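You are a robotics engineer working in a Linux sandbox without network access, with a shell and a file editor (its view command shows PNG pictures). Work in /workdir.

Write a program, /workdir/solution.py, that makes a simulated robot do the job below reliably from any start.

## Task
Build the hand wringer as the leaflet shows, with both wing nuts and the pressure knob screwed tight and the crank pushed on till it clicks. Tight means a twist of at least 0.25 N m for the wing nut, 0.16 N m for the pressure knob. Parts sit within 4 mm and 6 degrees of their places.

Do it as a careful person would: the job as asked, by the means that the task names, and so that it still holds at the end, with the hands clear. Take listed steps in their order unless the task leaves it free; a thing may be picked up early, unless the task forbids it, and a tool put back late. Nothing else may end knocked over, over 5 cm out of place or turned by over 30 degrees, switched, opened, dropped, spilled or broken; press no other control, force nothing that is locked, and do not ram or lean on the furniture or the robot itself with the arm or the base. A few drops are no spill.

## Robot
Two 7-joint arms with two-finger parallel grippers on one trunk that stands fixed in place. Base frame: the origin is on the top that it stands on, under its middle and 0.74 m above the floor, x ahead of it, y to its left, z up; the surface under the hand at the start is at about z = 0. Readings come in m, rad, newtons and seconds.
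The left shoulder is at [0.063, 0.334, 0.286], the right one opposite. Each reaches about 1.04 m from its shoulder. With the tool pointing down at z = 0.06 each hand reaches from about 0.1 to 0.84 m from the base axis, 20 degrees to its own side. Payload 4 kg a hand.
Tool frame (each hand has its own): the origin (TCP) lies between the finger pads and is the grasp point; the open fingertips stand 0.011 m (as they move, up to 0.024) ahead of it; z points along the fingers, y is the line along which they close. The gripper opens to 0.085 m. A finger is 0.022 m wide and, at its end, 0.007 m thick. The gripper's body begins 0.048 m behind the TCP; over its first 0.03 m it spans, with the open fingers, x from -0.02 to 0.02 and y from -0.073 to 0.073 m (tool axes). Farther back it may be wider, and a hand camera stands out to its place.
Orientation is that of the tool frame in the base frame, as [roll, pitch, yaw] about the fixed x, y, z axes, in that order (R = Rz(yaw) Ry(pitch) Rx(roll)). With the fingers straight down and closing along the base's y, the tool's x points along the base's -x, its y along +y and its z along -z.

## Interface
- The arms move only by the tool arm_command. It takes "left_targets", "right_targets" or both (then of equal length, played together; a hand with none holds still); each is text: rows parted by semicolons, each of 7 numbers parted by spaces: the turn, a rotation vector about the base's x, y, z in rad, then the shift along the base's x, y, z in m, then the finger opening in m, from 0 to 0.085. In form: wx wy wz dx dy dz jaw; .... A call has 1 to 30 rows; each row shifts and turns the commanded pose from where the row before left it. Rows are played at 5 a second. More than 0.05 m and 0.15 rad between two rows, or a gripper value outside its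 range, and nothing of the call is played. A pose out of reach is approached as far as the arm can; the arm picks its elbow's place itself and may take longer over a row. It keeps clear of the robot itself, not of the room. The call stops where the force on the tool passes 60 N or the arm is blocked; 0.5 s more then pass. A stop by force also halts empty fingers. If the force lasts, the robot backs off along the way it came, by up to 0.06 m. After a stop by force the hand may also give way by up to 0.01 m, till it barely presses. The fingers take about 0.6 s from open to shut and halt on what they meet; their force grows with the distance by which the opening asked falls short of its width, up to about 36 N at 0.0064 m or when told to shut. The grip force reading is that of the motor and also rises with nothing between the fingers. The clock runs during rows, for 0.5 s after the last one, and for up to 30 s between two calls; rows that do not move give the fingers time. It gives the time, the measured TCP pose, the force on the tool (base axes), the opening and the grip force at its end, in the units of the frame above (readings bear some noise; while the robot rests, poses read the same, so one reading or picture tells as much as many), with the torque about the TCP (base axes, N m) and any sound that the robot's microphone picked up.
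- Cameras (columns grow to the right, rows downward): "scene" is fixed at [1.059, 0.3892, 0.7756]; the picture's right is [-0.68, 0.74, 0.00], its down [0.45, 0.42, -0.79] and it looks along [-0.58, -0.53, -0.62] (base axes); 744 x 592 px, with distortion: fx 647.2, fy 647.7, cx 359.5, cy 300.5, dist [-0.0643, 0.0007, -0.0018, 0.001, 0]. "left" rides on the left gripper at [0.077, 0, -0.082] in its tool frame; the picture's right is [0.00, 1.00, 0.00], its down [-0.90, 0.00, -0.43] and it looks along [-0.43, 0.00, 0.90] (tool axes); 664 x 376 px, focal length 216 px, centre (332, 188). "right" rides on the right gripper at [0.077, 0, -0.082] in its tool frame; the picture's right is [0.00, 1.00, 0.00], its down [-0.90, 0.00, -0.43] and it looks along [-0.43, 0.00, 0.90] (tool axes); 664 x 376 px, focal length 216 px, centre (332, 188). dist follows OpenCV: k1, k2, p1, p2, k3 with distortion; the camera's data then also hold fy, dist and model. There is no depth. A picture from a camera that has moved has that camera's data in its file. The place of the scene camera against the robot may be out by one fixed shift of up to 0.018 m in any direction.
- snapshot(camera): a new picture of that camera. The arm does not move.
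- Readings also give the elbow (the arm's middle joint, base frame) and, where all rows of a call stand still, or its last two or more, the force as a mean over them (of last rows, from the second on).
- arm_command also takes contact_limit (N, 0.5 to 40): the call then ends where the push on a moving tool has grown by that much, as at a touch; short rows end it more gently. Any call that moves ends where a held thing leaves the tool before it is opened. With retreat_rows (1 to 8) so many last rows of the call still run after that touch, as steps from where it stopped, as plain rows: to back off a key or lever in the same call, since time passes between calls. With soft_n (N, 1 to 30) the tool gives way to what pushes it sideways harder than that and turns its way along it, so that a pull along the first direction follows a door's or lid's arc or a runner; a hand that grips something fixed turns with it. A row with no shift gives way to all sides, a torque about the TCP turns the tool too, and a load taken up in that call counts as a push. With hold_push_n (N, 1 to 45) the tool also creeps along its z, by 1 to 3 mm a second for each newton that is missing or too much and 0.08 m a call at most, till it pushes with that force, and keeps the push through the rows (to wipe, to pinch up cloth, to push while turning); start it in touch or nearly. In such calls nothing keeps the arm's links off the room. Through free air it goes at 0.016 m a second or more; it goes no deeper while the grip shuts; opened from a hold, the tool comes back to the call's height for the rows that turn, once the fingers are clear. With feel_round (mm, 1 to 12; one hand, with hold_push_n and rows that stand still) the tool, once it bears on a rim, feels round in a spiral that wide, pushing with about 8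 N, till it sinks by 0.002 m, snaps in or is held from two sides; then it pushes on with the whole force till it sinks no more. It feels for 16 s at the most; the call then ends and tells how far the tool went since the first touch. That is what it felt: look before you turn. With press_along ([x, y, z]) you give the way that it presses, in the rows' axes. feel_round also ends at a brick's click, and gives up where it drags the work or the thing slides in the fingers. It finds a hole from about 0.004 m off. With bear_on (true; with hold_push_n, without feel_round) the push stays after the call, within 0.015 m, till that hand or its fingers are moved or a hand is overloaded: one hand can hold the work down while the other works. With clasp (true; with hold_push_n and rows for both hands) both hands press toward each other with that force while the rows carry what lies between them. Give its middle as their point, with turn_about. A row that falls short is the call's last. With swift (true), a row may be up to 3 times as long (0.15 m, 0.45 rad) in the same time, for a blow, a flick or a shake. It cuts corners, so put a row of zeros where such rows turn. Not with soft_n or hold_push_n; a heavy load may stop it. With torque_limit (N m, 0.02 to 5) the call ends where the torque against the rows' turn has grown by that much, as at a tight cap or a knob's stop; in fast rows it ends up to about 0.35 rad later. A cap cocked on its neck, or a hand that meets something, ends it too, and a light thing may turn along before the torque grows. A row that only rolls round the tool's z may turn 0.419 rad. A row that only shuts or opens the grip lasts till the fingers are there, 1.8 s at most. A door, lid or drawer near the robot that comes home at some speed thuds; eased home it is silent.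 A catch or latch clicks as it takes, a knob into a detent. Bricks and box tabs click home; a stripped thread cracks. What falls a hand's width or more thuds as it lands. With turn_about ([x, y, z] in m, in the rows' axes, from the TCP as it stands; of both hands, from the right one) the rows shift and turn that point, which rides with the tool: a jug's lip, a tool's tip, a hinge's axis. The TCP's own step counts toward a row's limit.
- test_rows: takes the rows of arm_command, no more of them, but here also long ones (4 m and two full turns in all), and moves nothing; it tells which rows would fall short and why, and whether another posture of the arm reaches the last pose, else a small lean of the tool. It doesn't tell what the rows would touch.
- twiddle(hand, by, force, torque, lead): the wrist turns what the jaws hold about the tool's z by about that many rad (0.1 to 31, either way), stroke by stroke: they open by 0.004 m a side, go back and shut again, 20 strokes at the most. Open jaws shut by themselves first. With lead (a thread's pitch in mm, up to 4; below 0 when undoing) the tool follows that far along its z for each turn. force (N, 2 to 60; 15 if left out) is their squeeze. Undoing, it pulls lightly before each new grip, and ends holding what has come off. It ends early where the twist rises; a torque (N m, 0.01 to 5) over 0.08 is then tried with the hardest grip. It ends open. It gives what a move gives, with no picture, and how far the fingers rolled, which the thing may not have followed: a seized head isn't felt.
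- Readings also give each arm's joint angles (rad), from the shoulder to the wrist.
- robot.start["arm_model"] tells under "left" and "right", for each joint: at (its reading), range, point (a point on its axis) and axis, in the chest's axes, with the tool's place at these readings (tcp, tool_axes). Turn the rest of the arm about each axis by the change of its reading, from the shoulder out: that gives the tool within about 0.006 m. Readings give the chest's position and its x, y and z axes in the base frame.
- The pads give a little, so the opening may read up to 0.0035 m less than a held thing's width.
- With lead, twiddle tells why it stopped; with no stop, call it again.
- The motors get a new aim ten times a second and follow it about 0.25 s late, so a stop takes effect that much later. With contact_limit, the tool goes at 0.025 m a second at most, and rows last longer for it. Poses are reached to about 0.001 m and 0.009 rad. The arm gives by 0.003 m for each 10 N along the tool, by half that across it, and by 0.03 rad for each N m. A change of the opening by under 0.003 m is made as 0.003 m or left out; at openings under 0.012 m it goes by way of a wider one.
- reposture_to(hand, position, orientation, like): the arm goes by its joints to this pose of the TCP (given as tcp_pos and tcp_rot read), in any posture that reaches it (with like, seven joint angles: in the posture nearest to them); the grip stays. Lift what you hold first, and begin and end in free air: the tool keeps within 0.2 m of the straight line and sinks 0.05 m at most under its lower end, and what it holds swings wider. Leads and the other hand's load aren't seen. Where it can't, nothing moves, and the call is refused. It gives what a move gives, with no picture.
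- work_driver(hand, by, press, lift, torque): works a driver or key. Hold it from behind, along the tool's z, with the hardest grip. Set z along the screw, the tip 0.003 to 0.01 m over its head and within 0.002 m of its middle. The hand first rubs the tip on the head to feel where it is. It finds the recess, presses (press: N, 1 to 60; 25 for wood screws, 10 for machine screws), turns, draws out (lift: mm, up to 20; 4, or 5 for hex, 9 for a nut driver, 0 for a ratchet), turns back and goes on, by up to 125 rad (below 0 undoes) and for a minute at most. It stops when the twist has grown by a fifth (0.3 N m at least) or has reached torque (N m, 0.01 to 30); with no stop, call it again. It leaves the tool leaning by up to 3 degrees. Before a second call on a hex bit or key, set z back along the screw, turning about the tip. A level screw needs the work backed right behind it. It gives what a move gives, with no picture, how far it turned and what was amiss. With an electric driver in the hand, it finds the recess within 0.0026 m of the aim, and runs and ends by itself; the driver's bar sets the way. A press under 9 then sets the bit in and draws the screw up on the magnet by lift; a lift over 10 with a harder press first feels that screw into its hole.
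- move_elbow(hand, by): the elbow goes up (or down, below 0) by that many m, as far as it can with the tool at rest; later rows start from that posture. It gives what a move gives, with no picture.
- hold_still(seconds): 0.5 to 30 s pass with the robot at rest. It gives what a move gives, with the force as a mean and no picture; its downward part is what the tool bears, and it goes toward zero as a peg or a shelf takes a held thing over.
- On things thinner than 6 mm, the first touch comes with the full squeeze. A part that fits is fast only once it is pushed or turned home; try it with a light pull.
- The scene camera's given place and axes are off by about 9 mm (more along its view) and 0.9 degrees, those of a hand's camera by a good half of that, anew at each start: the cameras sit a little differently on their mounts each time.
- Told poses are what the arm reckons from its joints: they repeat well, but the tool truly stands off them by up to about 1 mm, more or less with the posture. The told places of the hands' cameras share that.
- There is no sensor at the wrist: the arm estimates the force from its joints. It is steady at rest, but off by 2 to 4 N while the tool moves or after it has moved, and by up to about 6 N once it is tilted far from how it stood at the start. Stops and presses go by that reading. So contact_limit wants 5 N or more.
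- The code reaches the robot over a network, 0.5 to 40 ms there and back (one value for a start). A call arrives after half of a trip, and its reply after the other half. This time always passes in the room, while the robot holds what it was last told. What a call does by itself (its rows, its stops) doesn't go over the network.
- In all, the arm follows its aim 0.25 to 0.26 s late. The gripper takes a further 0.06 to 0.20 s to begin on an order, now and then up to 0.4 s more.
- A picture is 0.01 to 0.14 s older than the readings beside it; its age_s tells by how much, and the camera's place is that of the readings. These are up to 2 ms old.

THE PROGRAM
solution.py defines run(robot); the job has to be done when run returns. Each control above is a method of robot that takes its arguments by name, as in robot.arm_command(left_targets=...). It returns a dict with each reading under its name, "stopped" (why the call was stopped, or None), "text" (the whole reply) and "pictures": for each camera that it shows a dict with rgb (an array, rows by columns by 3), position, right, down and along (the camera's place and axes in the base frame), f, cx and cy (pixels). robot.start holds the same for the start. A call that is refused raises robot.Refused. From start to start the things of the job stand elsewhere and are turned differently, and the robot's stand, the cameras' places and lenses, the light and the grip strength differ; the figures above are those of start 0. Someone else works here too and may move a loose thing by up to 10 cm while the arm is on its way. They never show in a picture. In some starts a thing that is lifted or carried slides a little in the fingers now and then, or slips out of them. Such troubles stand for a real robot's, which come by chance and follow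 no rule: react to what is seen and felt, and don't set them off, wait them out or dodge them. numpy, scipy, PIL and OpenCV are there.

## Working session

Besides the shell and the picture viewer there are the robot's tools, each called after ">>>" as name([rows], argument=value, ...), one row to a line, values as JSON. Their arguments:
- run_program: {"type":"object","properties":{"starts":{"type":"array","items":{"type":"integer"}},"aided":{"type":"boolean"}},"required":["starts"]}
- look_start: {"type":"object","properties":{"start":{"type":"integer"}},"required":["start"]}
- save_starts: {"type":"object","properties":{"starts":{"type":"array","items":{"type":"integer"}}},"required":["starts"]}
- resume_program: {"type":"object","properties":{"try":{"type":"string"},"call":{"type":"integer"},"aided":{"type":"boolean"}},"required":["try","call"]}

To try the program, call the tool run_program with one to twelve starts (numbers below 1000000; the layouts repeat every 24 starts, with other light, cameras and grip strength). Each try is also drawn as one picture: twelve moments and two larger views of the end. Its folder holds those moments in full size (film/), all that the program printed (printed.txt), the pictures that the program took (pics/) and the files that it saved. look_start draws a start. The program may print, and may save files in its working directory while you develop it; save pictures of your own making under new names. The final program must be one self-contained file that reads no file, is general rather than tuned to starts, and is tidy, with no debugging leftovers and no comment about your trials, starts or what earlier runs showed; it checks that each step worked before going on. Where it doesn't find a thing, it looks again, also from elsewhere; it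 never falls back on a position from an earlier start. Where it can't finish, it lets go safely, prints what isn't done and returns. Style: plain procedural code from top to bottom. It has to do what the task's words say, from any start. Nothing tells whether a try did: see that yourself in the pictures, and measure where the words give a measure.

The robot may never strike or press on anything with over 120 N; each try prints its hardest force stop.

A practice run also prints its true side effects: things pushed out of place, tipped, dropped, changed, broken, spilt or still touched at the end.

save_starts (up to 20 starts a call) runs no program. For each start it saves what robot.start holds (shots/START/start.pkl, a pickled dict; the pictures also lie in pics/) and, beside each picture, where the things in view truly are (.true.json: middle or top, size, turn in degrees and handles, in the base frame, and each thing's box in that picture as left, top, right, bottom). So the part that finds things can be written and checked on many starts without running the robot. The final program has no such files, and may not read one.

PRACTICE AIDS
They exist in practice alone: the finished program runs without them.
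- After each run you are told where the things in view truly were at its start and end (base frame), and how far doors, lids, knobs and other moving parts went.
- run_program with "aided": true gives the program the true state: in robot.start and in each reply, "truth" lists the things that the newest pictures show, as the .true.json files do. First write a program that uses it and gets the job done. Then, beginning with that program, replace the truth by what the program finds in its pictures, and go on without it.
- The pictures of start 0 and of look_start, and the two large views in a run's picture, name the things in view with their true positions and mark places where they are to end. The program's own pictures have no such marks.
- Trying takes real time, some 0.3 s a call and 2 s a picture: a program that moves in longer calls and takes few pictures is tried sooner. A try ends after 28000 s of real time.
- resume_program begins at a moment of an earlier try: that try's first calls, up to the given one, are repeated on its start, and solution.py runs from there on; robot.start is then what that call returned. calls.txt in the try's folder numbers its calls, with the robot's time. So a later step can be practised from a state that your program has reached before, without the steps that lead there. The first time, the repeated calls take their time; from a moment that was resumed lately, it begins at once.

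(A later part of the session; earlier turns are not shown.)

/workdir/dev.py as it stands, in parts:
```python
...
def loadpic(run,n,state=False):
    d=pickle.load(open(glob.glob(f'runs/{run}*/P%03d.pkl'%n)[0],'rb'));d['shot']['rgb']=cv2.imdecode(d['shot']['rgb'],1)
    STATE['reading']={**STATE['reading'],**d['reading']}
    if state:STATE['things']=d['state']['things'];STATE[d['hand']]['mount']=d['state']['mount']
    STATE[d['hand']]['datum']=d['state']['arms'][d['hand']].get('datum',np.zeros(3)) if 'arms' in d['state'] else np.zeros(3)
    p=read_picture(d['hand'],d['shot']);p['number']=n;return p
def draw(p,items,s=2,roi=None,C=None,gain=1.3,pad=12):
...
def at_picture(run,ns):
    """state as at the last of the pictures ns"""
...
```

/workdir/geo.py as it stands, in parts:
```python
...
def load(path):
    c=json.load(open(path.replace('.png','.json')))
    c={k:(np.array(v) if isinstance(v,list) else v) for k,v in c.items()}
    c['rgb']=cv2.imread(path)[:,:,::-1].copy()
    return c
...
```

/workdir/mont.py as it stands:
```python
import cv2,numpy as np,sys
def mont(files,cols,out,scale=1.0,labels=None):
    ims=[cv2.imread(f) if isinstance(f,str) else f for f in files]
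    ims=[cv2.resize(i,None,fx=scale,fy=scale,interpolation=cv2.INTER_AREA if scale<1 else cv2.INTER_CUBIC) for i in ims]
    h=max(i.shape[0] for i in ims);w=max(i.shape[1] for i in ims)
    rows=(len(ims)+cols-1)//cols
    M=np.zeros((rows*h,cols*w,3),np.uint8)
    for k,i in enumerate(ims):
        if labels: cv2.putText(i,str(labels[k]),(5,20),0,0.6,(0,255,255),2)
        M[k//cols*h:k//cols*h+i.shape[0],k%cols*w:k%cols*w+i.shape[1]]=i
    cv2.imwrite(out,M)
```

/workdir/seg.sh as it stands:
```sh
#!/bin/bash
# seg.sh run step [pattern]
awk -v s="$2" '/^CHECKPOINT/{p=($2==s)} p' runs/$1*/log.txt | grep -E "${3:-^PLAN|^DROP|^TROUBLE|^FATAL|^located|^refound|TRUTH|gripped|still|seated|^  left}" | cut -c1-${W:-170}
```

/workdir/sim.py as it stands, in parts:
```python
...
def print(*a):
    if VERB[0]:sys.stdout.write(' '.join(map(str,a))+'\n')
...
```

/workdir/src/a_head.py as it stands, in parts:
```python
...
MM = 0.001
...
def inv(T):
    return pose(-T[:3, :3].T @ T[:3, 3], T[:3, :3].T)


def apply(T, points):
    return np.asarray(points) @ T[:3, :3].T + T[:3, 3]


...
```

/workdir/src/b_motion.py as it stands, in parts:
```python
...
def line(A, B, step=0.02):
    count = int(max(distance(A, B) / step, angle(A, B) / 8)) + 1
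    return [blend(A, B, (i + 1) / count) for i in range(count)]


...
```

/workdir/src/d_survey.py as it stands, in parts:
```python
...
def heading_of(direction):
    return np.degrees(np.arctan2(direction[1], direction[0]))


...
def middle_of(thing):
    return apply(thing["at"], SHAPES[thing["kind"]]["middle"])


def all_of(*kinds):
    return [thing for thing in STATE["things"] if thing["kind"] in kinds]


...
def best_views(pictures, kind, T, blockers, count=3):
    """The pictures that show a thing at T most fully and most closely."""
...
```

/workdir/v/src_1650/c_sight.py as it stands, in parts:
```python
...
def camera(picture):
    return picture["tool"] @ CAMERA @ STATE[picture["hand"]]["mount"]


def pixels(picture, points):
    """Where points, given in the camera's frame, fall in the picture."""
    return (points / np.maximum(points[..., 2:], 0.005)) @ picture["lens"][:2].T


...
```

```bash
cd /workdir && cat src/e_plan.py
```

```text
# ---------------------------------------------------------------- choosing grips

def fan(centre, closing, width, pointing, angles, bites, cost=0.0, use="", gaps=(7, 3.5)):
    """Grips that close on centre along one line, the fingers pointing as given and turned about it by the angles.

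    A bite is how far the fingertips reach past centre, a gap how far each pad stands off before it closes.
    """
    grips = []
    for degrees, bite, gap, side in itertools.product(angles, bites, gaps, (1, -1)):
        z, y = apply(turn(closing, degrees), pointing), side * closing
        place = np.array(centre) * MM + z * (bite * MM - fingertip(width * MM))
        grips.append({"at": pose(place, np.array([np.cross(y, z), y, z]).T), "width": width * MM, "use": use,
                      "opening": (width + 2 * gap) * MM, "cost": cost + 0.3 * bites.index(bite) + 0.8 * gaps.index(gap)})
    return grips


def along_fans(offsets, height, width, bite, balance=0, use=""):
    """Grips across a long part, best near its point of balance."""
    return [grip for y in offsets for grip in fan((0, y, height), X, width, -Z, (0, -15, 15, -30, 30, -45, 45), (bite,),
                                                  abs(y - balance) / 40, use)]


def fallen_fans(y, height, closing, width, pointing, bites):
    """Grips for a long part that has fallen on its side or back, to pass it to the other hand."""
    return [grip for side in (1, -1) for grip in fan((0, side * y, height), unit(closing * (1, side, 1)), width, pointing,
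                                                     (0, 30, -30), bites, 2, "carry", (7,))]


@functools.cache
def grips_of(kind):
    around = range(0, 360, 45)
    if "bearing" in kind:
        grips = [grip for x in (0, 6, -6) for grip in fan((x, 0, 13), Y, 29.6, -Z, (*around, 20, -20), (1, 5), abs(x) / 60)]
        grips += [grip for y in (9, -9) for grip in fan((0, y, 13), X, 37, -Z, around, (3,), 1.5, "carry")]
    elif "roller" in kind:
        grips = along_fans((0, 14, -14, 25, -25), 0, 40, 7, 8 * (kind == "lower roller"))
        grips += along_fans((50, -50), 0, 40, 7, use="carry")
    elif kind == "drip pan":
        grips = along_fans((14, -14, 25, -25, 55, -55), 15, 57.6, 6) + along_fans((82, -82), 15, 57.6, 6, use="carry")
        grips += fallen_fans(45, 12, X, 57.6, Z, (2,))
    elif kind == "leaf spring":
        grips = along_fans((0, 20, -20), 17, 24, 8) + along_fans((50, -50, 75, -75), 10, 24, 7, use="carry")
        grips += fallen_fans(50, 13.7, X, 24, Z, (3, 1))
        grips += [grip for pointing in (X, -X) for grip in fallen_fans(45, 14.4, Z + 0.14 * Y, 4, pointing, (5,))]
    elif kind == "top bar":
        grips = along_fans((0, 30, -30), 6, 56, 4) + along_fans((55, -55, 80, -80), 6, 56, 4, use="carry")
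        grips += fallen_fans(45, 6, X, 56, Z, (4,)) + fallen_fans(45, 6, Z, 12, X, (-10,)) + fallen_fans(45, 6, Z, 12, -X, (-10,))
    elif kind == "feed board":
        grips = along_fans((0, 50, -50, 80, -80, 105, -105), 5.3, 44, 3.5, use="carry")
        grips += [grip for y in (0, 35, -35, 65, -65)
                  for grip in fan((11, y, 5.35), Z, 10.7, -X, (0, 30, -30, 45, -45, 60, -60, 70, -70), (11,), gaps=(7,))]
    elif kind == "washer":
        grips = fan((0, 0, 1.25), Y, 22.2, -Z, (0,), (4.5,)) + fan((0, 0, 1.25), Y, 22.2, -Z, (0,), (0.8,), 5)
    elif kind == "wing nut":
        grips = fan((0, 0, 6), Y, 18, -Z, (0,), (3,), use="screw") + fan((0, 0, 6), Y, 18, -Z, around[1:], (3,), 0.5)
        grips += fan((0, 0, 16.5), X, 37.5, -Z, around, (4,), 1) + fan((0, 0, 8), X, 38, -Z, (90, -90), (2.6, 1.6, 0.6), 1)
        grips += [grip for roll in (21, -21, 159, -159)
                  for grip in fan((0, 0, 15.5), turn(Z, roll)[:3, 0], 35.5, turn(Z, roll)[:3, 1], (0,), (8.3, 7.5), 1)]
    elif kind == "pressure knob":
        grips = fan((0, 0, 42), Y, 34, -Z, (0,), (9,), use="screw")
        grips += fan((0, 0, 42), Y, 34, -Z, (*around[1:], 58, -58, 72, -72), (5,), 0.5)
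        grips += fan((0, 0, 12), Y, 8, -Z, (135, -135, 120, -120), (4,), 1, "carry")
    else:
        grips = fan((0, 20.3, 0), Z, 25, X, around, (7,)) + fan((0, 22, 0), Z, 25, X, (-18, -30, 198, 210), (7,), 0.2)
        grips += fan((0, 12, 0), X, 25, -Z, (*around, -25, -65), (6,))
        grips += [grip for closing, pointing in ((Z, X), (X, Z))
                  for grip in fan((0, 40, -55), closing, 19, pointing, around, (5,), 2, "carry")]
    return [grip for grip in grips if all(clearance(hand_model(opening), grip["at"], SHAPES[kind], np.eye(4), 0.002) > room
                                          for opening, room in ((grip["width"] + 0.003, 0.0003), (grip["opening"], 0.0015)))]


def rough_grips(thing):
    """Grips from all sides on a small part as it lies; it may turn in them, so they only serve to shift it."""
    shape, to_own = SHAPES[thing["kind"]], inv(thing["at"])
    points, grips = apply(thing["at"], shape["at"]), []
    centres = [middle_of(thing)] + [apply(thing["at"], piece.mean(0)) for piece in shape["corners"] if thing["kind"] == "crank"]
    for centre, yaw in itertools.product(centres, range(0, 180, 15)):
        axes = pose(centre) @ turn(Z, yaw)
        x, y, z = apply(inv(axes), points).T
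        y, z = y[np.abs(x) < 0.013], z[np.abs(x) < 0.013]
        if shape["radius"] < 0.06 and len(y) and np.ptp(y) < 0.066:
            middle = apply(to_own @ axes, (0, (y.min() + y.max()) / 2, (z.min() + z.max()) / 2)) / MM
            grips += fan(middle, (to_own @ axes)[:3, 1], np.ptp(y) / MM, -to_own[:3, 2], (0, 20, -20, 40, -40, 60, -60),
                         (3,), np.ptp(y) / 0.03, "rough", (6, 3.5))
    return grips


@functools.cache
def likenesses(kind):
    """The turns after which a part looks the same."""
    count = {"washer": 12, "pressure knob": 12, "lower roller": 1, "crank": 1}.get(kind, 2)
    rolls = sorted(range(-150, 181, 30), key=abs) if "roller" in kind else [0]
    return [turn(Y, roll) @ turn(Z, 360 * i / count) for roll in rolls for i in range(count)]


def place_at(T, rise=0.04, way=Z, short=0.0, use=None, others=None, on=()):
    """A place for a part: its pose, the way out of it and how far, how far short of it the part may be let go, the
    grips that may be used, other poses that will do (each with its cost), and the things to measure against."""
    return {"poses": others or [(0.0, T)], "at": T, "rise": rise, "way": way, "short": short, "use": use, "on": on}


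def fits(grip, T, place, things):
    """What it costs to hold a part at T with this grip, and how far short of T the hand has to stop; None if it can't."""
    hand, opened = T @ grip["at"], hand_model(grip["opening"])
    tilt = between(hand[:3, 2], -Z)
    if tilt > 92 or lowest(hand_model(grip["width"]), hand) < 0.0003 or lowest(opened, hand) < 0.0003:
        return None
    for short in np.arange(0, place["short"] + 1e-6, 0.002):
        end = pose(short * place["way"]) @ hand
        if not is_clear(opened, end, 0.0012, things):
            continue
        path = line(end, pose(place["rise"] * place["way"]) @ hand, 0.025) + line(end, end @ shift(z=-0.06), 0.025)
        if not all(is_clear(opened, B, 0.0012, things) for B in path):
            return None
        tight = sum(not is_clear(opened, end, margin, things) for margin in (0.003, 0.006))
        return (tilt / 40) ** 2 + 0.5 * tight + 50 * short, short
    return None


def easiest(hand, q, strain):
    """What the easiest of these postures costs in which the links have room, and its joint angles."""
    best = (np.inf, None)
    for i in strain.argsort()[:12]:
        if 0.4 * strain[i] < best[0]:
            room = link_room(hand, q[i])
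            cost = 0.4 * strain[i] + 0.5 * max(0, 0.7 - q[i, 3]) + 60 * max(0, 0.025 - room)
            best = (cost, q[i]) if room > 0 and cost < best[0] else best
    return best


def stances(kind, place, things, hands=HANDS, grips=None):
    """For each hand and grip, the cheapest way to hold a part at this place: {(hand, grip's id): stance}."""
    found = {}
    for grip in grips_of(kind) if grips is None else grips:
        if place["use"] is not None and grip["use"] != place["use"]:
            continue
        turns = [np.eye(4)] if grip["use"] == "rough" else likenesses(kind)
        for (extra, base), likeness in itertools.product(place["poses"], turns):
            T = base @ likeness
            end = T @ grip["at"]
            if end[2, 2] > 0.04:
                continue
            room = False
            for hand in hands:
                best = found.get((hand, id(grip)), {"cost": np.inf})["cost"]
                if best < extra + (between(end[:3, 2], -Z) / 40) ** 2:
                    continue
                q, strain = postures(hand, end)
                ends = (end @ shift(z=-0.06), pose(place["rise"] * place["way"]) @ end)
                if not len(q) or not all(len(postures(hand, B)[0]) for B in ends):
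                    continue
                room = fits(grip, T, place, things) if room is False else room
                effort, joints = easiest(hand, q, strain) if room else (None, None)
                if joints is not None:
                    cost = extra + room[0] + effort + 1.5 * sum(
                        one == hand and angle(B, end) < 25 and distance(B, end) < 0.03 for one, B in STATE["mishaps"])
                    if cost < best:
                        found[hand, id(grip)] = {"hand": hand, "grip": grip, "at": T, "cost": cost, "short": room[1],
                                                 "joints": joints, "place": place}
    return found


def shun(stance):
    """Makes stances like this one dearer, so that the next attempt differs."""
    STATE["mishaps"].append((stance["hand"], stance["at"] @ stance["grip"]["at"]))


def cheapest_pair(starts, ends):
    """The cheapest grip that serves at both ends of a move, as (cost, stance at the start, stance at the end)."""
    pairs = [(starts[key]["cost"] + ends[key]["cost"] + ends[key]["grip"]["cost"] + 0.7 * (key[0] == "left"),
              starts[key], ends[key]) for key in starts if key in ends]
    return min(pairs, key=lambda pair: pair[0], default=None)


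def beyond_top(points):
    """How far the points are outside of what is known of the top."""
    return (points[..., :2] @ STATE["top"][:, :2].T + STATE["top"][:, 2]).max(-1)


def on_top(points):
    """Which of the points are surely over the top, and not at the robot's feet."""
    feet = [thing["at"][:2, 3] for thing in all_of("column", "mast")]
    return (beyond_top(points) < 0) & (cdist(points[:, :2], feet).min(1) > 0.13)


def free_places(thing, lying, away=False):
    """Poses with room on the top for a part that lies as in one of these: the handiest first, or those out of the way."""
    shape, things = SHAPES[thing["kind"]], loose_things([thing])
    spots = np.array(list(itertools.product(np.arange(0, 0.8, 0.02), np.arange(-0.9, 0.9, 0.02), [0])))
    spots = spots[on_top(spots)]
    to_frame, to_thing, *to_arms = cdist([all_of("frame")[0]["at"][:3, 3], middle_of(thing),
                                          *(STATE[hand]["shoulder"] * (1, 1, 0) for hand in HANDS)], spots)
    cost = to_thing + 1.5 * to_frame + 5 * (0.3 - np.min(to_arms, 0)).clip(0) + 10 * away * (0.35 - to_frame).clip(0)
    for other in things:
        low, high = SHAPES[other["kind"]]["points"].min(0), SHAPES[other["kind"]]["points"].max(0)
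        local = apply(inv(other["at"]), spots + 0.01 * Z)
        room = np.linalg.norm(local - local.clip(low, high), axis=1) - 0.03 * (high[2] > 0.1)
        cost += 30 * (min(shape["radius"], 0.05) + 0.04 - room).clip(0)
    for _ in range(10):
        spot = spots[cost.argmin()]
        cost[np.linalg.norm(spots - spot, axis=1) < 0.07] = np.inf
        for T, yaw in itertools.product(lying, (0, 45, -45, 90, -90, 135, -135, 180)):
            T = turn(Z, yaw) @ T
            T = pose(spot - apply(T, shape["middle"]) * (1, 1, 0) - lowest(shape, T) * Z) @ T
            if on_top(apply(T, shape["points"])).all() and is_clear(shape, T, 0.015, things):
                yield T


def grips_in(found):
    return list({id(stance["grip"]): stance["grip"] for stance in found.values()}.values())


def serves(kind, T, grips):
    """Whether one of these grips clears the top when the part lies on it as in T."""
    T = shift(z=-lowest(SHAPES[kind], T)) @ T
    return any((T @ likeness @ grip["at"])[2, 2] < -0.45 and fits(grip, T @ likeness, place_at(T), [])
               for grip, likeness in itertools.product(grips, likenesses(kind)))


def plan_stopover(thing, starts, lying, grips, ends=None, passed=False, away=False):
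    """A move to a free place on the top, where the part lies in one of these ways and can be taken with one of these
    grips, and brought to one of the ends if there are any; on the way it may be passed to the other hand."""
    kind, things, found, tries = thing["kind"], loose_things([thing]), [], 0
    takers = sorted({other_hand(hand) for hand, _ in starts})
    for T in free_places(thing, [T for T in lying if not grips or serves(kind, T, grips)], away) if starts else ():
        place = place_at(T, short=0.004)
        here = stances(kind, place, things, takers, grips) if passed else stances(kind, place, things, HANDS, grips_in(starts))
        move = plan_handover(thing, starts, here) if passed else cheapest_pair(starts, here)
        then = move and (stances(kind, place, things, HANDS, grips) if grips else here)
        after = then and cheapest_pair(then, ends or then)
        if after:
            found.append((move[0] + after[0], *move[1:]))
        tries += passed and bool(here)
        if len(found) > (0 if passed else 3) or tries > 5:
            break
    return min(found, key=lambda move: move[0], default=None)


def meeting(thing, first, give, last, take):
    """The easiest pose in the air at which two hands hold a part with these grips, and their postures; or None."""
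    options, things = [], loose_things([thing])
    bodies = [(hand_model(first["grip"]["opening"]), give), (hand_model(last["grip"]["opening"]), take),
              (SHAPES[thing["kind"]], np.eye(4))]
    for down, x, y, yaw in itertools.product((give[:3, 2], unit(give[:3, 2] + take[:3, 2] + 0.01 * give[:3, 0])),
                                             (0.3, 0.4, 0.5), (-0.15, 0, 0.15), range(0, 360, 30)):
        T = shift(x, y, 0.26) @ turn(Z, yaw) @ turn_onto(down, -Z)
        ways = [postures(stance["hand"], T @ grip @ shift(z=-back))
                for back in (0, 0.075) for stance, grip in ((first, give), (last, take))]
        if all(len(q) for q, _ in ways):
            options.append((sum(strain.min() for _, strain in ways) + 25 * max(0, beyond_top(T[:3, 3]) + 0.1), T,
                            *(q[strain.argmin()] for q, strain in ways[:2])))
    for _, T, a, b in sorted(options, key=lambda option: option[0]):
        if (link_room(first["hand"], a, b) > 0 and link_room(last["hand"], b, a) > 0
                and all(is_clear(shape, T @ offset, 0.04, things) for shape, offset in bodies)):
            return T, a, b
    return None


def plan_handover(thing, starts, ends):
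    """A move on which one hand takes a part from the other: (cost, first stance, giving, taking, last stance)."""
    options = [(first["cost"] + first["grip"]["cost"] + last["cost"] + last["grip"]["cost"], first, last, likeness)
               for first, last in itertools.product(starts.values(), ends.values()) if first["hand"] != last["hand"]
               for likeness in likenesses(thing["kind"])[:14]]
    meetings, room = 0, min(0.012, SHAPES[thing["kind"]]["radius"] / 5)
    for cost, first, last, likeness in sorted(options, key=lambda option: option[0]):
        give, take = likeness @ first["grip"]["at"], last["grip"]["at"]
        giver, taker = hand_model(first["grip"]["opening"]), hand_model(last["grip"]["opening"])
        if distance(give, take) < 0.045 or distance(give @ shift(z=-0.12), take @ shift(z=-0.12)) < 0.15 or any(
                clearance(giver, give @ shift(z=-a), taker, take @ shift(z=-b), room) < room
                for a, b in ((0, 0), (0, 0.03), (0, 0.07), (0.03, 0), (0.07, 0))):
            continue
        found, meetings = meeting(thing, first, give, last, take), meetings + 1
        if found:
            T, a, b = found
            return cost, first, {**first, "at": T @ likeness, "joints": a}, {**last, "at": T, "joints": b}, last
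        if meetings > 30:
            break
    return None


def place_of(thing):
    return thing.get("place") or place_at(thing["at"])


def moves(thing, starts, ends):
    """Plans for a part's next move, the most direct first; None stands for each that can't be made."""
    kind = thing["kind"]
    if starts and ends:
        least = min(stance["cost"] for stance in ends.values())
        handy = {key: stance for key, stance in ends.items() if stance["cost"] < least + 5}
        yield cheapest_pair(starts, handy)
        if kind == "feed board" or "roller" in kind:
            yield plan_handover(thing, starts, handy)
        rests = [resting(kind, down, (0, 0, 0), 0) for down, _ in RESTS[kind]]
        onward = [T for T in rests if serves(kind, T, grips_in(handy))]
        rests = [T for T in rests if serves(kind, T, grips_in(starts))]
        yield plan_stopover(thing, starts, rests, grips_in(handy), handy)
        yield cheapest_pair(starts, ends)
        if kind == "wing nut" and thing["at"][2, 2] < 0.5:
            # Let go on the rim of its foot, a fallen nut tips upright; one on its head is first laid on its side.
            for tilt in (33, 120)[:1 + (thing["at"][2, 2] < -0.8)]:
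                yield plan_stopover(thing, starts, [turn(turn(Z, roll)[:3, 0], tilt) for roll in (0, 21, -21)], [])
        bridges = [grip for grip in grips_of(kind) if any(serves(kind, T, [grip]) for T in onward)]
        yield bridges and plan_stopover(thing, starts, rests, bridges)
        yield plan_handover(thing, starts, handy)
        yield plan_stopover(thing, starts, onward, bridges, passed=True)
    yield plan_stopover(thing, starts, [thing["at"]], [], away=not ends)
    rough = stances(kind, place_of(thing), loose_things([thing]), HANDS, rough_grips(thing))
    yield plan_stopover(thing, rough, [thing["at"]], [], away=not ends)


def plan_move(thing, goal):
    """The stances of a part's next move, toward its goal or else out of the way; None if there is no such move."""
    kind, things = thing["kind"], loose_things([thing])
    ends = stances(kind, goal, things) if goal else {}
    if goal and not ends:
        return None
    starts = stances(kind, place_of(thing), things)
    log("plan", kind, len(starts), len(ends))  # DEV
    return next((move[1:] for move in moves(thing, starts, ends) if move), None)


STEPS = [("drip pan", 0), ("lower bearing", -1), ("lower bearing", 1), ("lower roller", 0), ("upper roller", 0),
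         ("upper bearing", -1), ("upper bearing", 1), ("leaf spring", 0), ("top bar", 0), ("washer", -1), ("washer", 1),
         ("wing nut", -1), ("wing nut", 1), ("pressure knob", 0), ("feed board", 0), ("crank", 0)]
# Each kind's seat in the frame (x, y, z), the height from which it goes down, and how far it may slide by itself.
SEATS = {"drip pan": (0, 0, 15.1, 173, 0), "lower bearing": (0, 112.1, 55.6, 173, 40), "lower roller": (0, 0, 77.3, 182, 0),
         "upper roller": (0, 0, 117.2, 182, 0), "upper bearing": (0, 112.1, 111.8, 173, 24),
         "leaf spring": (0, 0, 137.8, 173, 0), "top bar": (0, 0, 164.7, 201, 0), "washer": (-19, 112, 176.7, 202, 8),
         "wing nut": (-19, 112, 179.2, 202, 0), "pressure knob": (0, 0, 161, 193, 0), "feed board": (56, 0, 80.7, 104, 0),
         "crank": None}
# How far above its seat a nut or knob may first meet its thread, and the twist up to which it is turned.
THREADS = {"wing nut": (0.0105, 0.55), "pressure knob": (0.012, 0.45)}


def goal_of(kind, side):
    """The place of a part in the wringer."""
    frame = all_of("frame")[0]
    if kind == "crank":
        roller = all_of("lower roller")[0]
        T = pose(apply(roller["at"], (0, 0.148, 0)), frame["at"][:3, :3])
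        return place_at(T, 0.025, T[:3, 1], use="", on=[frame, roller],
                        others=[(0.5 * bool(a) + abs(a) / 90, T @ turn(Y, a)) for a in (0, 30, -30, 45, -45, 65, -65, 90, -90)])
    x, y, z, top, short = np.array(SEATS[kind]) * MM
    T = frame["at"] @ shift(x * (side or 1), y * side, z)
    use = "screw" if kind in ("wing nut", "pressure knob") else ""
    on = [frame] + [bar for bar in all_of("top bar") if bar.get("fitted")]
    if kind == "pressure knob":
        T = T @ pose(apply(inv(frame["at"]), on[1]["at"][:3, 3]) * (1, 1, 0))
    return place_at(T, top - z, short=short, use=use, on=on)
```

```bash
cd /workdir && cat slips.py; python3 slips.py 025 | cut -c1-150; W=150 ./seg.sh 025_start123 1 | head -32
```

```text
import glob,sys,re
for d in sorted(g for a in sys.argv[1:] for g in glob.glob(f'runs/{a}*')):
    L=open(d+'/log.txt').read().splitlines();t=0;tg=0;last=''
    for i,l in enumerate(L):
        m=re.match(r'\d+ (\w+) (\{.*?\}) ([\d.]+) ?(.*)',l)
        if m:tp,t=t,float(m[3]);last=m[1]+m[2][:22]+' '+m[4][:50]
        if 'gripped' in l:tg=t;g=l.strip()
        if l.startswith('TROUBLE') and 'slipped' in l and not any(x.startswith('DROP') for x in L[i-8:i]):print(d[5:],g,'| %.1f-%.1f s |'%(tp-tg,t-tg),last)
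025_start114 gripped washer 21.1 of 22.2 29.2 | 0.0-0.9 s | arm_command{} stopped in row 3 (right hand): the held thing left
025_start116 gripped upper roller 40.0 of 40.0 36.5 | 0.0-1.2 s | arm_command{} stopped in row 3 (right hand): the held thing left
025_start116 gripped washer 22.0 of 22.2 36.7 | 16.1-18.0 s | reposture_to{'hand': 'left'} stopped (right hand): the held thing left the tool
025_start116 gripped washer 21.7 of 22.2 37.0 | 3.0-6.2 s | reposture_to{'hand': 'right'} stopped (right hand): the held thing left the tool
025_start122 gripped lower bearing 29.6 of 29.6 40.3 | 0.0-1.3 s | arm_command{} stopped in row 3 (right hand): the held thing left
025_start122 gripped top bar 56.1 of 56.0 39.7 | 0.0-1.2 s | arm_command{} stopped in row 3 (right hand): the held thing left
025_start122 gripped top bar 56.1 of 56.0 40.3 | 8.4-9.6 s | arm_command{} stopped in row 3 (right hand): the held thing left
025_start122 gripped crank 20.7 of 19.0 39.5 | 8.0-9.1 s | arm_command{} stopped in row 2 (right hand): the held thing left
025_start123 gripped lower bearing 36.7 of 37.0 39.5 | 0.0-1.3 s | arm_command{} stopped in row 3 (right hand): the held thing left
025_start123 gripped lower bearing 36.7 of 37.0 39.5 | 10.4-12.6 s | reposture_to{'hand': 'right'} stopped (right hand): the held thing left the tool
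PLAN lower bearing [('right', 1.4, 0.0), ('right', 1.3, 0.0)] carry [ 0.     0.707 -0.707] [  0.   -23.15  27.15] [ 0.18 -0.1   0.  ]
refound lower bearing 1.72 moved [-1.163  0.493 -1.047] 2.2 low -1.5
  TRUTH 26 est-true [ 0.041 -0.58  -1.059] yaw -7.0 -97.0 tilt 0 true in frame [-106.008  -98.039   13.277]
  gripped lower bearing 36.7 of 37.0 39.5
TROUBLE the lower bearing slipped out of the fingers
refound lower bearing 1.92 moved [  8.329 -46.903 -37.285] 167.4 low -0.6
PLAN lower bearing [('right', 1.3, 0.0), ('right', 1.3, 0.0)] carry [ 0.    -0.707 -0.707] [ 0.   23.15 27.15] [ 0.18 -0.1   0.  ]
refound lower bearing 1.87 moved [-0.477  0.467 -1.83 ] 0.7 low -2.1
  TRUTH 30 est-true [ 0.294 -0.765 -2.099] yaw -168.6 -79.0 tilt 90 true in frame [ -98.195 -145.071   15.276]
  gripped lower bearing 36.7 of 37.0 39.5
TROUBLE the lower bearing slipped out of the fingers
refound lower bearing 1.47 moved [-140.397  162.316 -263.038] 177.7 low -0.8
located lower bearing flat True best 0 0.81 first 0.81
refound lower bearing 1.47 moved [-0.259  0.488 -0.409] 1.6 low -1.2
located lower bearing flat True best 0 0.87 first 0.87
  TRUTH 37 est-true [ 0.317 -0.222 -0.658] yaw 11.0 102.0 tilt 180 true in frame [-262.234  336.602   13.477]
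PLAN lower bearing [('left', 1.4, 0.0), ('left', 1.3, 0.0)]  [-0.707  0.     0.707] [16.082  0.    -3.082] [0.333 0.16  0.018]
refound lower bearing 1.46 moved [-0.518 -0.368 -0.498] 1.7 low -1.2
located lower bearing flat True best 0 0.83 first 0.83
refound lower bearing 1.31 moved [-0.005  0.087  0.472] 0.2 low -0.8
located lower bearing flat True best 0 0.80 first 0.80
  TRUTH 42 est-true [-0.206 -0.503 -0.683] yaw 12.6 102.0 tilt 180 true in frame [-262.234  336.602   13.477]
PLAN lower bearing [('left', 1.4, 0.0), ('left', 1.3, 0.0)]  [0.707 0.    0.707] [-16.082   0.     -3.082] [0.333 0.16  0.018]
refound lower bearing 1.49 moved [-0.474  0.222 -0.854] 0.8 low -1.8
located lower bearing flat True best 0 0.85 first 0.85
refound lower bearing 1.35 moved [-0.061  0.113  0.228] 0.7 low -1.6
located lower bearing flat True best 0 0.84 first 0.84
  TRUTH 47 est-true [-0.741 -0.168 -1.308] yaw 12.1 102.0 tilt 180 true in frame [-262.234  336.602   13.477]
PLAN lower bearing [('left', 1.4, 0.0), ('left', 1.3, 0.0)]  [-0.707  0.     0.707] [16.082  0.    -3.082] [0.333 0.16  0.018]
refound lower bearing 1.46 moved [ 0.384 -0.194 -0.557] 0.5 low -1.9
located lower bearing flat True best 0 0.83 first 0.83
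refound lower bearing 1.31 moved [-0.22   0.122  0.569] 0.6 low -1.5
```

```bash
cd /workdir && awk '/^CHECKPOINT/{p=($2==1)} p' runs/025_start123/log.txt | awk '/^PLAN/{n++} n==3' | grep -vE "^    (tumbled|fit)" | cut -c1-200 | head -34
```

```text
PLAN lower bearing [('left', 1.4, 0.0), ('left', 1.3, 0.0)]  [-0.707  0.     0.707] [16.082  0.    -3.082] [0.333 0.16  0.018]
route right [array([0.126, 0.044, 0.156]), array([ 0.281, -0.535,  0.36 ])] [ 0.281 -0.535  0.36 ]
135 reposture_to {'hand': 'right'} 361.5 
    right off [ 0.468 -0.573 -0.041] 0.3 q [ 0.133  0.257  0.016  1.768 -0.26   1.306 -0.75 ] F [ 2.4  3.8 -0.4] T [-0.59  0.57  0.07] w 84.7
136 reposture_to {'hand': 'right'} 364.4 
    right off [-0.331 -0.257 -0.377] 0.3 q [-0.559 -0.028  0.188  1.714  0.005  1.459 -0.824] F [1.  1.6 0.4] T [-0.26  0.46 -0.05] w 84.7
137 arm_command {} 365.5 
    left off [0.232 0.096 0.099] 0.2 q [-0.621 -0.026  0.12   1.709  0.002  1.454 -0.829] F [ 0.5 -1.4 -1.1] T [0.41 0.04 0.03] w 44.0
route left [array([0.283, 0.534, 0.36 ]), array([0.12 , 0.056, 0.121])] [0.12  0.056 0.071]
138 reposture_to {'hand': 'left'} 367.9 
    left off [-0.531 -0.693 -0.901] 0.2 q [ 0.038  0.298  0.065  1.915 -0.339  1.267 -0.578] F [1.2 0.7 0.3] T [-0.07  0.04  0.02] w 44.0
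139 reposture_to {'hand': 'left'} 370.2 
    left off [ 0.077  0.08  -0.051] 0.2 q [ 0.689  0.604 -0.01   2.145 -0.672  1.061 -0.349] F [-0.9 -0.6  0.7] T [ 0.08 -0.15  0.17] w 44.0
140 arm_command {} 371.2 
    left off [-0.023 -0.62  -0.051] 0.1 q [ 0.672  0.745 -0.031  2.152 -0.719  0.942 -0.25 ] F [-0.8 -0.3  0.6] T [-0.09 -0.16  0.17] w 44.0
141 snapshot {'camera': 'left'} None 
picture 38 left cam-aim [ 0.082 -0.301 -0.129] cam-tcp [ 0.105  0.318 -0.078]
  sweep lower bearing 0.66 [0.09  0.051 0.015]
  sweep lower bearing 0.39 [0.066 0.049 0.019]
    judge lower bearing [0.06  0.045 0.012] [-0.009 -0.     1.   ] 12 score 1.39 share 0.55
    judge lower bearing [0.066 0.042 0.013] [-0.01  -0.001  1.   ] 103 score 1.14 share 0.39
    judge lower bearing [0.073 0.046 0.013] [0.002 0.01  1.   ] -2 score 0.98 share 0.27
    judge lower bearing [0.074 0.041 0.013] [-0.004 -0.013  1.   ] 34 score 0.92 share 0.32
    judge lower bearing [0.06  0.044 0.012] [ 0.     0.003 -1.   ] 12 score 1.28 share 0.72
    judge lower bearing [0.081 0.046 0.014] [ 0.004 -0.013 -1.   ] -3 score 0.94 share 0.31
    judge lower bearing [0.079 0.046 0.013] [-0.009  0.008  1.   ] -3 score 1.06 share 0.34
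    judge lower bearing [0.079 0.041 0.013] [ 0.015 -0.009  1.   ] 29 score 0.73 share 0.18
    judge lower bearing [0.086 0.041 0.013] [ 0.018 -0.017 -1.   ] 152 score 0.87 share 0.23
    judge lower bearing [0.09  0.05  0.016] [-0.027 -0.999  0.031] -167 score 0.91 share 0.35
route left [array([0.12 , 0.056, 0.071]), array([0.283, 0.534, 0.36 ])] [0.283 0.534 0.36 ]
142 reposture_to {'hand': 'left'} 375.5 
    left off [-0.107  0.573  0.504] 0.2 q [-0.042  0.36  -0.005  1.923 -0.353  1.211 -0.532] F [-0.4 -2.1 -1.3] T [ 0.29  0.01 -0.08] w 44.0
143 reposture_to {'hand': 'left'} 378.1 
    left off [ 0.057  0.406 -0.24 ] 0.2 q [-0.63  -0.024  0.113  1.709  0.     1.456 -0.827] F [ 0.2 -1.9 -0.3] T [ 0.31 -0.08  0.13] w 44.0
```

```bash
cd /workdir && for a in "112 6" "112 10" "120 8" "122 9"; do set -- $a; echo "== $a"; W=170 ./seg.sh 025_start$1 $2 "^DROP|^FATAL|^located|^refound|^plan|^PLAN" | tail -5; done; echo; W=170 ./seg.sh 025_start113 1 "^DROP|^FATAL|^located|^refound|^plan|^PLAN|TRUTH|still|gripped|TROUB" | sed -n 5,22p;  echo; W=170 ./seg.sh 025_start118 0 "^DROP|^FATAL|^located|^refound|^plan|^PLAN|TRUTH|still|gripped|TROUB" | sed -n 5,20p
```

```text
== 112 6
refound upper bearing 1.94 moved [  94.049  -56.085 -204.199] 172.6 low -0.7
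plan upper bearing 0 232
refound upper bearing 2.09 moved [-0.264  1.031 -0.302] 0.5 low -0.7
plan upper bearing 0 232
FATAL no grip was found that moves the upper bearing
== 112 10
refound washer 2.10 moved [  13.109  -52.157 -140.398] 97.2 low -0.1
plan washer 0 16
refound washer 2.05 moved [ 0.03   0.219 -0.01 ] 0.3 low -0.0
plan washer 0 16
FATAL no grip was found that moves the washer
== 120 8
refound top bar 2.44 moved [ -61.231   20.403 -214.636] 138.7 low -0.1
plan top bar 0 148
refound top bar 2.35 moved [-0.058 -0.118  0.007] 0.0 low -0.1
plan top bar 0 148
FATAL no grip was found that moves the top bar
== 122 9
refound washer 1.78 moved [ -44.973 -109.114 -255.974] 46.4 low -0.1
plan washer 0 8
refound washer 2.06 moved [ 0.811 -0.797  0.017] 0.2 low 0.0
plan washer 0 8
FATAL no grip was found that moves the washer

  gripped lower bearing 29.6 of 29.6 39.1
DROP lower bearing 7.7 tilt 54 [ 0.541 -0.115  0.216] in frame [ 0.127 -0.124  0.216]
TROUBLE the lower bearing slipped out of the fingers
located lower bearing flat False best 9 0.59 first -2.46
located lower bearing flat False best 5 0.53 first -2.03
located lower bearing flat False best 2 0.66 first -2.19
located lower bearing flat False best 2 0.70 first 0.54
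  TRUTH 46 est-true [-2.728 -1.707 -2.348] yaw 168.4 176.0 tilt 90 true in frame [ 51.36  -83.9    35.037]
plan lower bearing 4 224
PLAN lower bearing [('left', 3.6, 0.0), ('left', 1.7, 0.0)] carry [ 0.    -0.707 -0.707] [ 0.   23.15 27.15] [ 0.18 -0.16  0.  ]
  still [-0.276  0.621  0.574] 0.17
located lower bearing flat False best 2 0.66 first 0.62
located lower bearing flat False best 0 0.72 first 0.72
  TRUTH 56 est-true [-2.081 -2.301 -1.599] yaw 178.2 176.0 tilt 90 true in frame [ 51.36  -83.9    35.037]
plan lower bearing 0 224
PLAN lower bearing [('right', 1.3, 0.0), ('right', 0.4, 0.0)] rough [ 0.022 -0.973 -0.231] [-0.401 17.806 17.23 ] [ 0.227 -0.219  0.02 ]
  still [-0.293  1.173  0.546] 0.27
located lower bearing flat False best 0 0.68 first 0.68

  gripped drip pan 58.0 of 57.6 27.0
DROP drip pan 6.2 tilt 38 [ 0.339 -0.035  0.16 ] in frame [0.164 0.205 0.16 ]
TROUBLE the drip pan slipped out of the fingers
located drip pan flat False best 13 0.86 first -0.59
refound drip pan 1.26 moved [ 7.917  3.423 -0.327] 0.2 low 0.6
located drip pan flat True best 0 0.97 first 0.97
  TRUTH 28 est-true [-0.734  0.054 10.838] yaw -49.5 37.0 tilt 8 true in frame [143.194 177.763  21.871]
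plan drip pan 332 20
PLAN drip pan [('left', 1.2, 0.0), ('left', 1.2, 0.0)]  [ 0.    -0.259 -0.966] [  0.    -10.488  28.105] 
refound drip pan 1.21 moved [-0.993  0.029 -0.058] 0.2 low 0.3
located drip pan flat True best 0 0.98 first 0.98
refound drip pan 1.22 moved [-0.425  0.528 -0.169] 0.4 low 0.3
located drip pan flat True best 0 0.87 first 0.87
  TRUTH 40 est-true [-2.152  0.611 10.611] yaw -50.0 37.0 tilt 8 true in frame [143.194 177.763  21.871]
plan drip pan 332 20
PLAN drip pan [('left', 1.3, 0.0), ('left', 1.2, 0.0)]  [ 0.    -0.259 -0.966] [  0.    -10.488  28.105] 
```

```bash
cd /workdir && cat > t46.py <<'E'
from dev import *
ims=[]
for a in sys.argv[1:]:
    run,n,kind=a.split(':');kind=kind.replace('_',' ')
    p=at_picture(run,[int(n)])[0]
    d=pickle.load(open(glob.glob(f'runs/{run}*/P%03d.pkl'%int(n))[0],'rb'))
    t=[t for t in all_of(kind) if not t.get('fitted')][0]
    print(a,middle_of(t),'frame',apply(inv(all_of('frame')[0]['at']),middle_of(t)))
    u=pixels(p,apply(inv(camera(p)),middle_of(t))).clip((110,80),(554,296)).astype(int)
    ims.append(draw(p,[(kind,t['at'])],s=2,roi=(u[0]-110,u[1]-80,220,160),gain=1.1))
while len(ims)%3:ims.append(ims[0]*0)
cv2.imwrite('v/a.png',np.vstack([np.hstack(ims[i:i+3]) for i in range(0,len(ims),3)]))
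E
python3 t46.py 025_start112:85:upper_bearing 025_start112:117:washer 025_start120:93:top_bar 025_start122:151:washer 025_start113:47:lower_bearing 025_start118:29:drip_pan
```

```text
025_start112:85:upper_bearing [ 0.277 -0.506  0.013] frame [ 0.003 -0.215  0.012]
025_start112:117:washer [ 0.418 -0.253  0.001] frame [0.144 0.038 0.002]
025_start120:93:top_bar [ 0.361 -0.463  0.01 ] frame [ 0.037 -0.173  0.01 ]
025_start122:151:washer [ 0.291 -0.501  0.001] frame [-0.032 -0.211  0.001]
025_start113:47:lower_bearing [ 0.456 -0.143  0.033] frame [ 0.048 -0.083  0.033]
025_start118:29:drip_pan [ 0.318 -0.062  0.033] frame [0.142 0.178 0.033]
```

View /workdir/v/a.png

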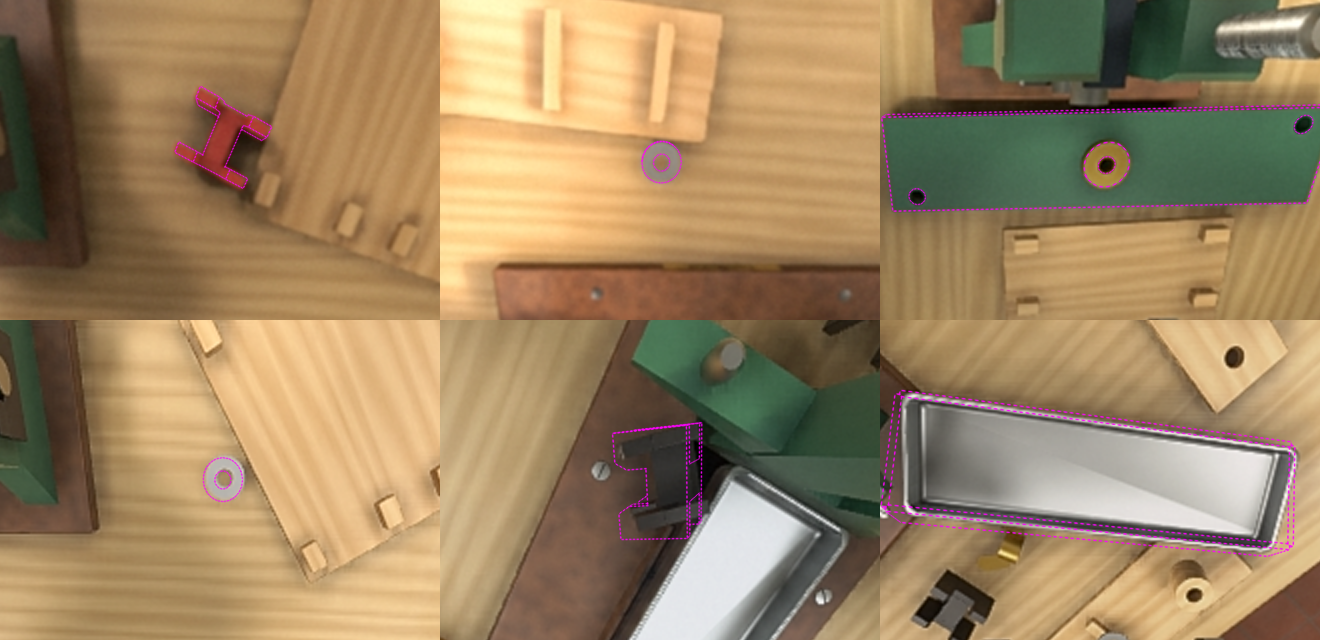

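```bash
cd /workdir && cat > t47.py <<'E'
from dev import *
ims=[]
for run,ns in (('025_start122',range(146,152)),('025_start120',range(88,94)),('025_start112',range(80,86))):
    P=at_picture(run,list(ns));rest=all_of('roller rest')[0]
    p=best_views(P,'roller rest',rest['at'],all_of('frame'),1)[0]
    k=0.0005;n=400
    plane=rest['at']@np.array([[k,0,-n/2*k],[0,k,-n/2*k],[0,0,0.006],[0,0,1]])
    H=p['lens']@inv(camera(p))[:3]@plane
    im=cv2.warpPerspective(p['rgb'][...,::-1].astype(np.uint8),H,(n,n),flags=cv2.INTER_CUBIC|cv2.WARP_INVERSE_MAP)
    for v in range(-100,100,10):
        c=int(n/2+v*2);L=12 if v%50==0 else 5
        cv2.line(im,(c,0),(c,L),(255,0,0));cv2.line(im,(0,c),(L,c),(255,0,0));cv2.line(im,(c,n),(c,n-L),(255,0,0));cv2.line(im,(n,c),(n-L,c),(255,0,0))
    print(run,'eye',apply(inv(rest['at']),camera(p)[:3,3]),[ (t['size'],apply(inv(rest['at']),t['centre'])/MM,t['yaw']-heading_of(rest['at'][:3,0])) for f in sorted(glob.glob(f'runs/{run}/P*.pkl'))[40::9] for t in (pickle.load(open(f,'rb'))['truth'] or []) if 'rest' in t['name']][:1])
    ims.append(im)
cv2.imwrite('v/a.png',np.hstack(ims))
E
python3 t47.py; sed -n 186,229p src/a_head.py; sed -n 246,306p src/a_head.py
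```

```text
025_start122 eye [0.054 0.026 0.274] []
025_start120 eye [0.113 0.002 0.268] []
025_start112 eye [0.067 0.02  0.26 ] []
    return make_shape([("slate", p) for p in pieces], spacing=3)


def pan_shape():
    walls = [wall * (side, side, 1) for wall in (box(25.8, 28.8, -97.8, 97.8, 0, 21.7), box(-26.8, 26.8, 96.8, 99.8, 0, 21.7))
             for side in (1, -1)]
    return make_shape([("steel", p) for p in [box(-27, 27, -98, 98, 0, 1.5), *walls]], spacing=3)


WING = prism([(7.5, 1.5), (9.5, 1.5), (19, 14.3), (18, 21.2), (12, 21.2), (7.1, 11.3)], -2, 2)
SHAPES = {
    "frame": frame_shape(),
    "leaflet": make_shape([("paper", prism([(0, 0), (-150, 260), (-150, 0)], -217.5, 217.5))], spacing=8),
    "roller rest": make_shape([("wood", box(-75, 75, -72, 72, 0, 16))], spacing=5),
    "column": make_shape([("paper", lathe([(45, 0), (45, 330)], sides=12))], spacing=10),
    "mast": make_shape([("steel", lathe([(42, 0), (70, 100)])), ("slate", box(-18, 18, -18, 18, 100, 800))], (), 10),
    "drip pan": pan_shape(),
    "lower bearing": bearing_shape("black", True),
    "upper bearing": bearing_shape("red", False),
    "lower roller": roller_shape("cream", True),
    "upper roller": roller_shape("blue", False),
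    "leaf spring": spring_shape(),
    "top bar": make_shape([("green", box(-28, 28, -128, 128, 0, 12)), ("brass", lathe([(13, 12), (13, 20)]))],
                          [((-19 * side, 112 * side, z), up, 5) for side in (1, -1) for z, up in ((12, Z), (0, -Z))]
                          + [((0, 0, 20), Z, 4.8)], 3),
    "washer": make_shape([("steel", lathe([(11.1, 0), (11.1, 2.5)]))], [((0, 0, 2.5), Z, 4.5)], 1.5),
    "wing nut": make_shape([("brass", lathe([(9, 0), (9, 11.3)])), ("brass", WING), ("brass", WING * (-1, 1, 1))],
                           [((0, 0, 11.3), Z, 4.2), ((0, 0, 0), -Z, 4.2)], 1.5),
    "pressure knob": make_shape([("steel", lathe([(3, 0), (4, 2), (4, 25.3)], sides=12)),
                                 ("black", lathe([(8, 25.3), (8, 35)])),
                                 ("black", lathe([(17, 35), (17, 48), (14, 50)]))], spacing=1.5),
    "feed board": make_shape([("wood", box(-22, 22, -128, 128, 0, 10.7))],
                             [((0, 112, 10.7), Z, 5), ((0, -112, 10.7), Z, 5)], 3),
    "crank": make_shape([("green", along_y(lathe([(12.5, 0), (12.5, 19), (10.5, 21)]))),
                         ("green", box(-6.3, 6.3, 0.6, 6.8, -61.5, -10)),
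                         ("wood", along_y(lathe([(6, 6.8), (9.5, 31), (9.2, 62), (5.5, 68)], 0, -55)))],
                        [((0, 0, 0), -Y, 7.5)], 1.5),
    "rack": make_shape([("wood", box(-29, 29, -89.3, 89.3, 0, 6.3)), ("wood", lathe([(11, 6.3), (11, 34.4)], 0, 58.1)),
                        ("wood", box(-21.4, 21.4, -65.9, -58.7, 6.3, 15.7)),
                        ("wood", box(-21.4, 21.4, -11.6, -4.4, 6.3, 15.7))], [((0, 58.1, 34.4), Z, 4.9)]),
}
# The ways each kind can lie: which of its own directions points down, and the turn after which it looks the same.
BEARING_RESTS = [(-Z, 180), (Z, 180), (X, 360), (Y, 360)]
RESTS = {
def fingertip(opening):
    """How far the fingertips stand ahead of the TCP: they swing forward as they close."""
    return np.sqrt(0.0575 ** 2 - (opening / 2 - 0.0055) ** 2) - 0.033


@functools.cache
def hand_shape(opening_mm, count):
    """So many pieces of the hand, in its tool frame: first the fingers, then the palm, the camera and the wrist."""
    half, tip = opening_mm / 2, fingertip(opening_mm * MM) / MM
    pad = box(-11, 11, half, half + 7, tip - 37.5, tip)
    back = box(-11, 11, half + 3, half + 13, tip - 39, tip - 6)
    elbow = -68 - 0.25 * opening_mm
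    outer = np.vstack([box(-13.5, 13.5, half + 1, half + 22, tip - 45, tip - 38),
                       box(-13.5, 13.5, half + 20, half + 32, tip - 56, tip - 46),
                       box(-13.5, 13.5, 52, 64 + opening_mm / 12, elbow - 10, elbow + 3)])
    inner = np.vstack([box(-19.5, 19.5, half + 1, half + 13, tip - 52, tip - 41), box(-19.5, 19.5, 6, 20, -92, -82)])
    pieces = [p * (1, side, 1) for p in (pad, back, outer, inner) for side in (1, -1)]
    pieces += [np.vstack([box(-15, 15, -20, 20, -50, -47), box(-19, 19, -42, 42, -90, -70)]),
               lathe([(34, -88), (38, -100), (38, -160)], sides=10), box(-56, -30, -20, 20, -128, -75),
               prism([(62, -86), (84, -76), (98, -105), (40, -130), (36, -115)], -22, 22),
               lathe([(47, -160), (47, -330)], sides=10), box(40, 88, -46, 46, -208, -158)]
    return make_shape([("hand", p) for p in pieces[:count]], spacing=5)


def hand_model(opening, whole=True):
    return hand_shape(round(min(max(float(opening), 0), 0.085) / MM), 14 if whole else 9)


def depth_in(shape, points, reach):
    """The least distance of the points from the shape (below zero inside it), or reach if they are all farther."""
    points = np.ascontiguousarray(points.T)
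    low, high = shape["bounds"].transpose(1, 0, 2)[..., None] + np.array([-1, 1]).reshape(2, 1, 1, 1) * max(reach, 0)
    points = points[:, np.all((points > low.min(0)) & (points < high.max(0)), 0)]
    near = np.all((points > low) & (points < high), 1)
    for piece in np.flatnonzero(near.any(1)):
        faces = shape["planes"][piece]
        reach = min(reach, (faces[:, :3] @ points[:, near[piece]] + faces[:, 3:]).max(0).min())
    return reach


def clearance(a, A, b, B, reach=0.02):
    """The room between two shapes at the poses A and B, up to reach."""
    if np.linalg.norm(apply(A, a["middle"]) - apply(B, b["middle"])) > a["radius"] + b["radius"] + reach:
        return reach
    a_in_b = inv(B) @ A
    return depth_in(a, apply(inv(a_in_b), b["at"]), depth_in(b, apply(a_in_b, a["at"]), reach))


def hidden(shape, points, eye):
    """Which of the points the shape hides from the eye, all in the shape's frame."""
    out = np.zeros(len(points), bool)
    for faces in shape["planes"]:
        start = points @ faces[:, :3].T + faces[:, 3] + 0.05 * MM
        rate = faces[:, :3] @ eye + faces[:, 3] + 0.05 * MM - start
        crossing = -start / np.where(np.abs(rate) < 1e-12, 1e-12, rate)
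        out |= np.where(rate < 0, crossing, 0).max(1).clip(0) < np.where(rate >= 0, crossing, 1).min(1).clip(None, 1)
    return out


def lowest(shape, T):
    return apply(T, shape["points"])[:, 2].min()
```

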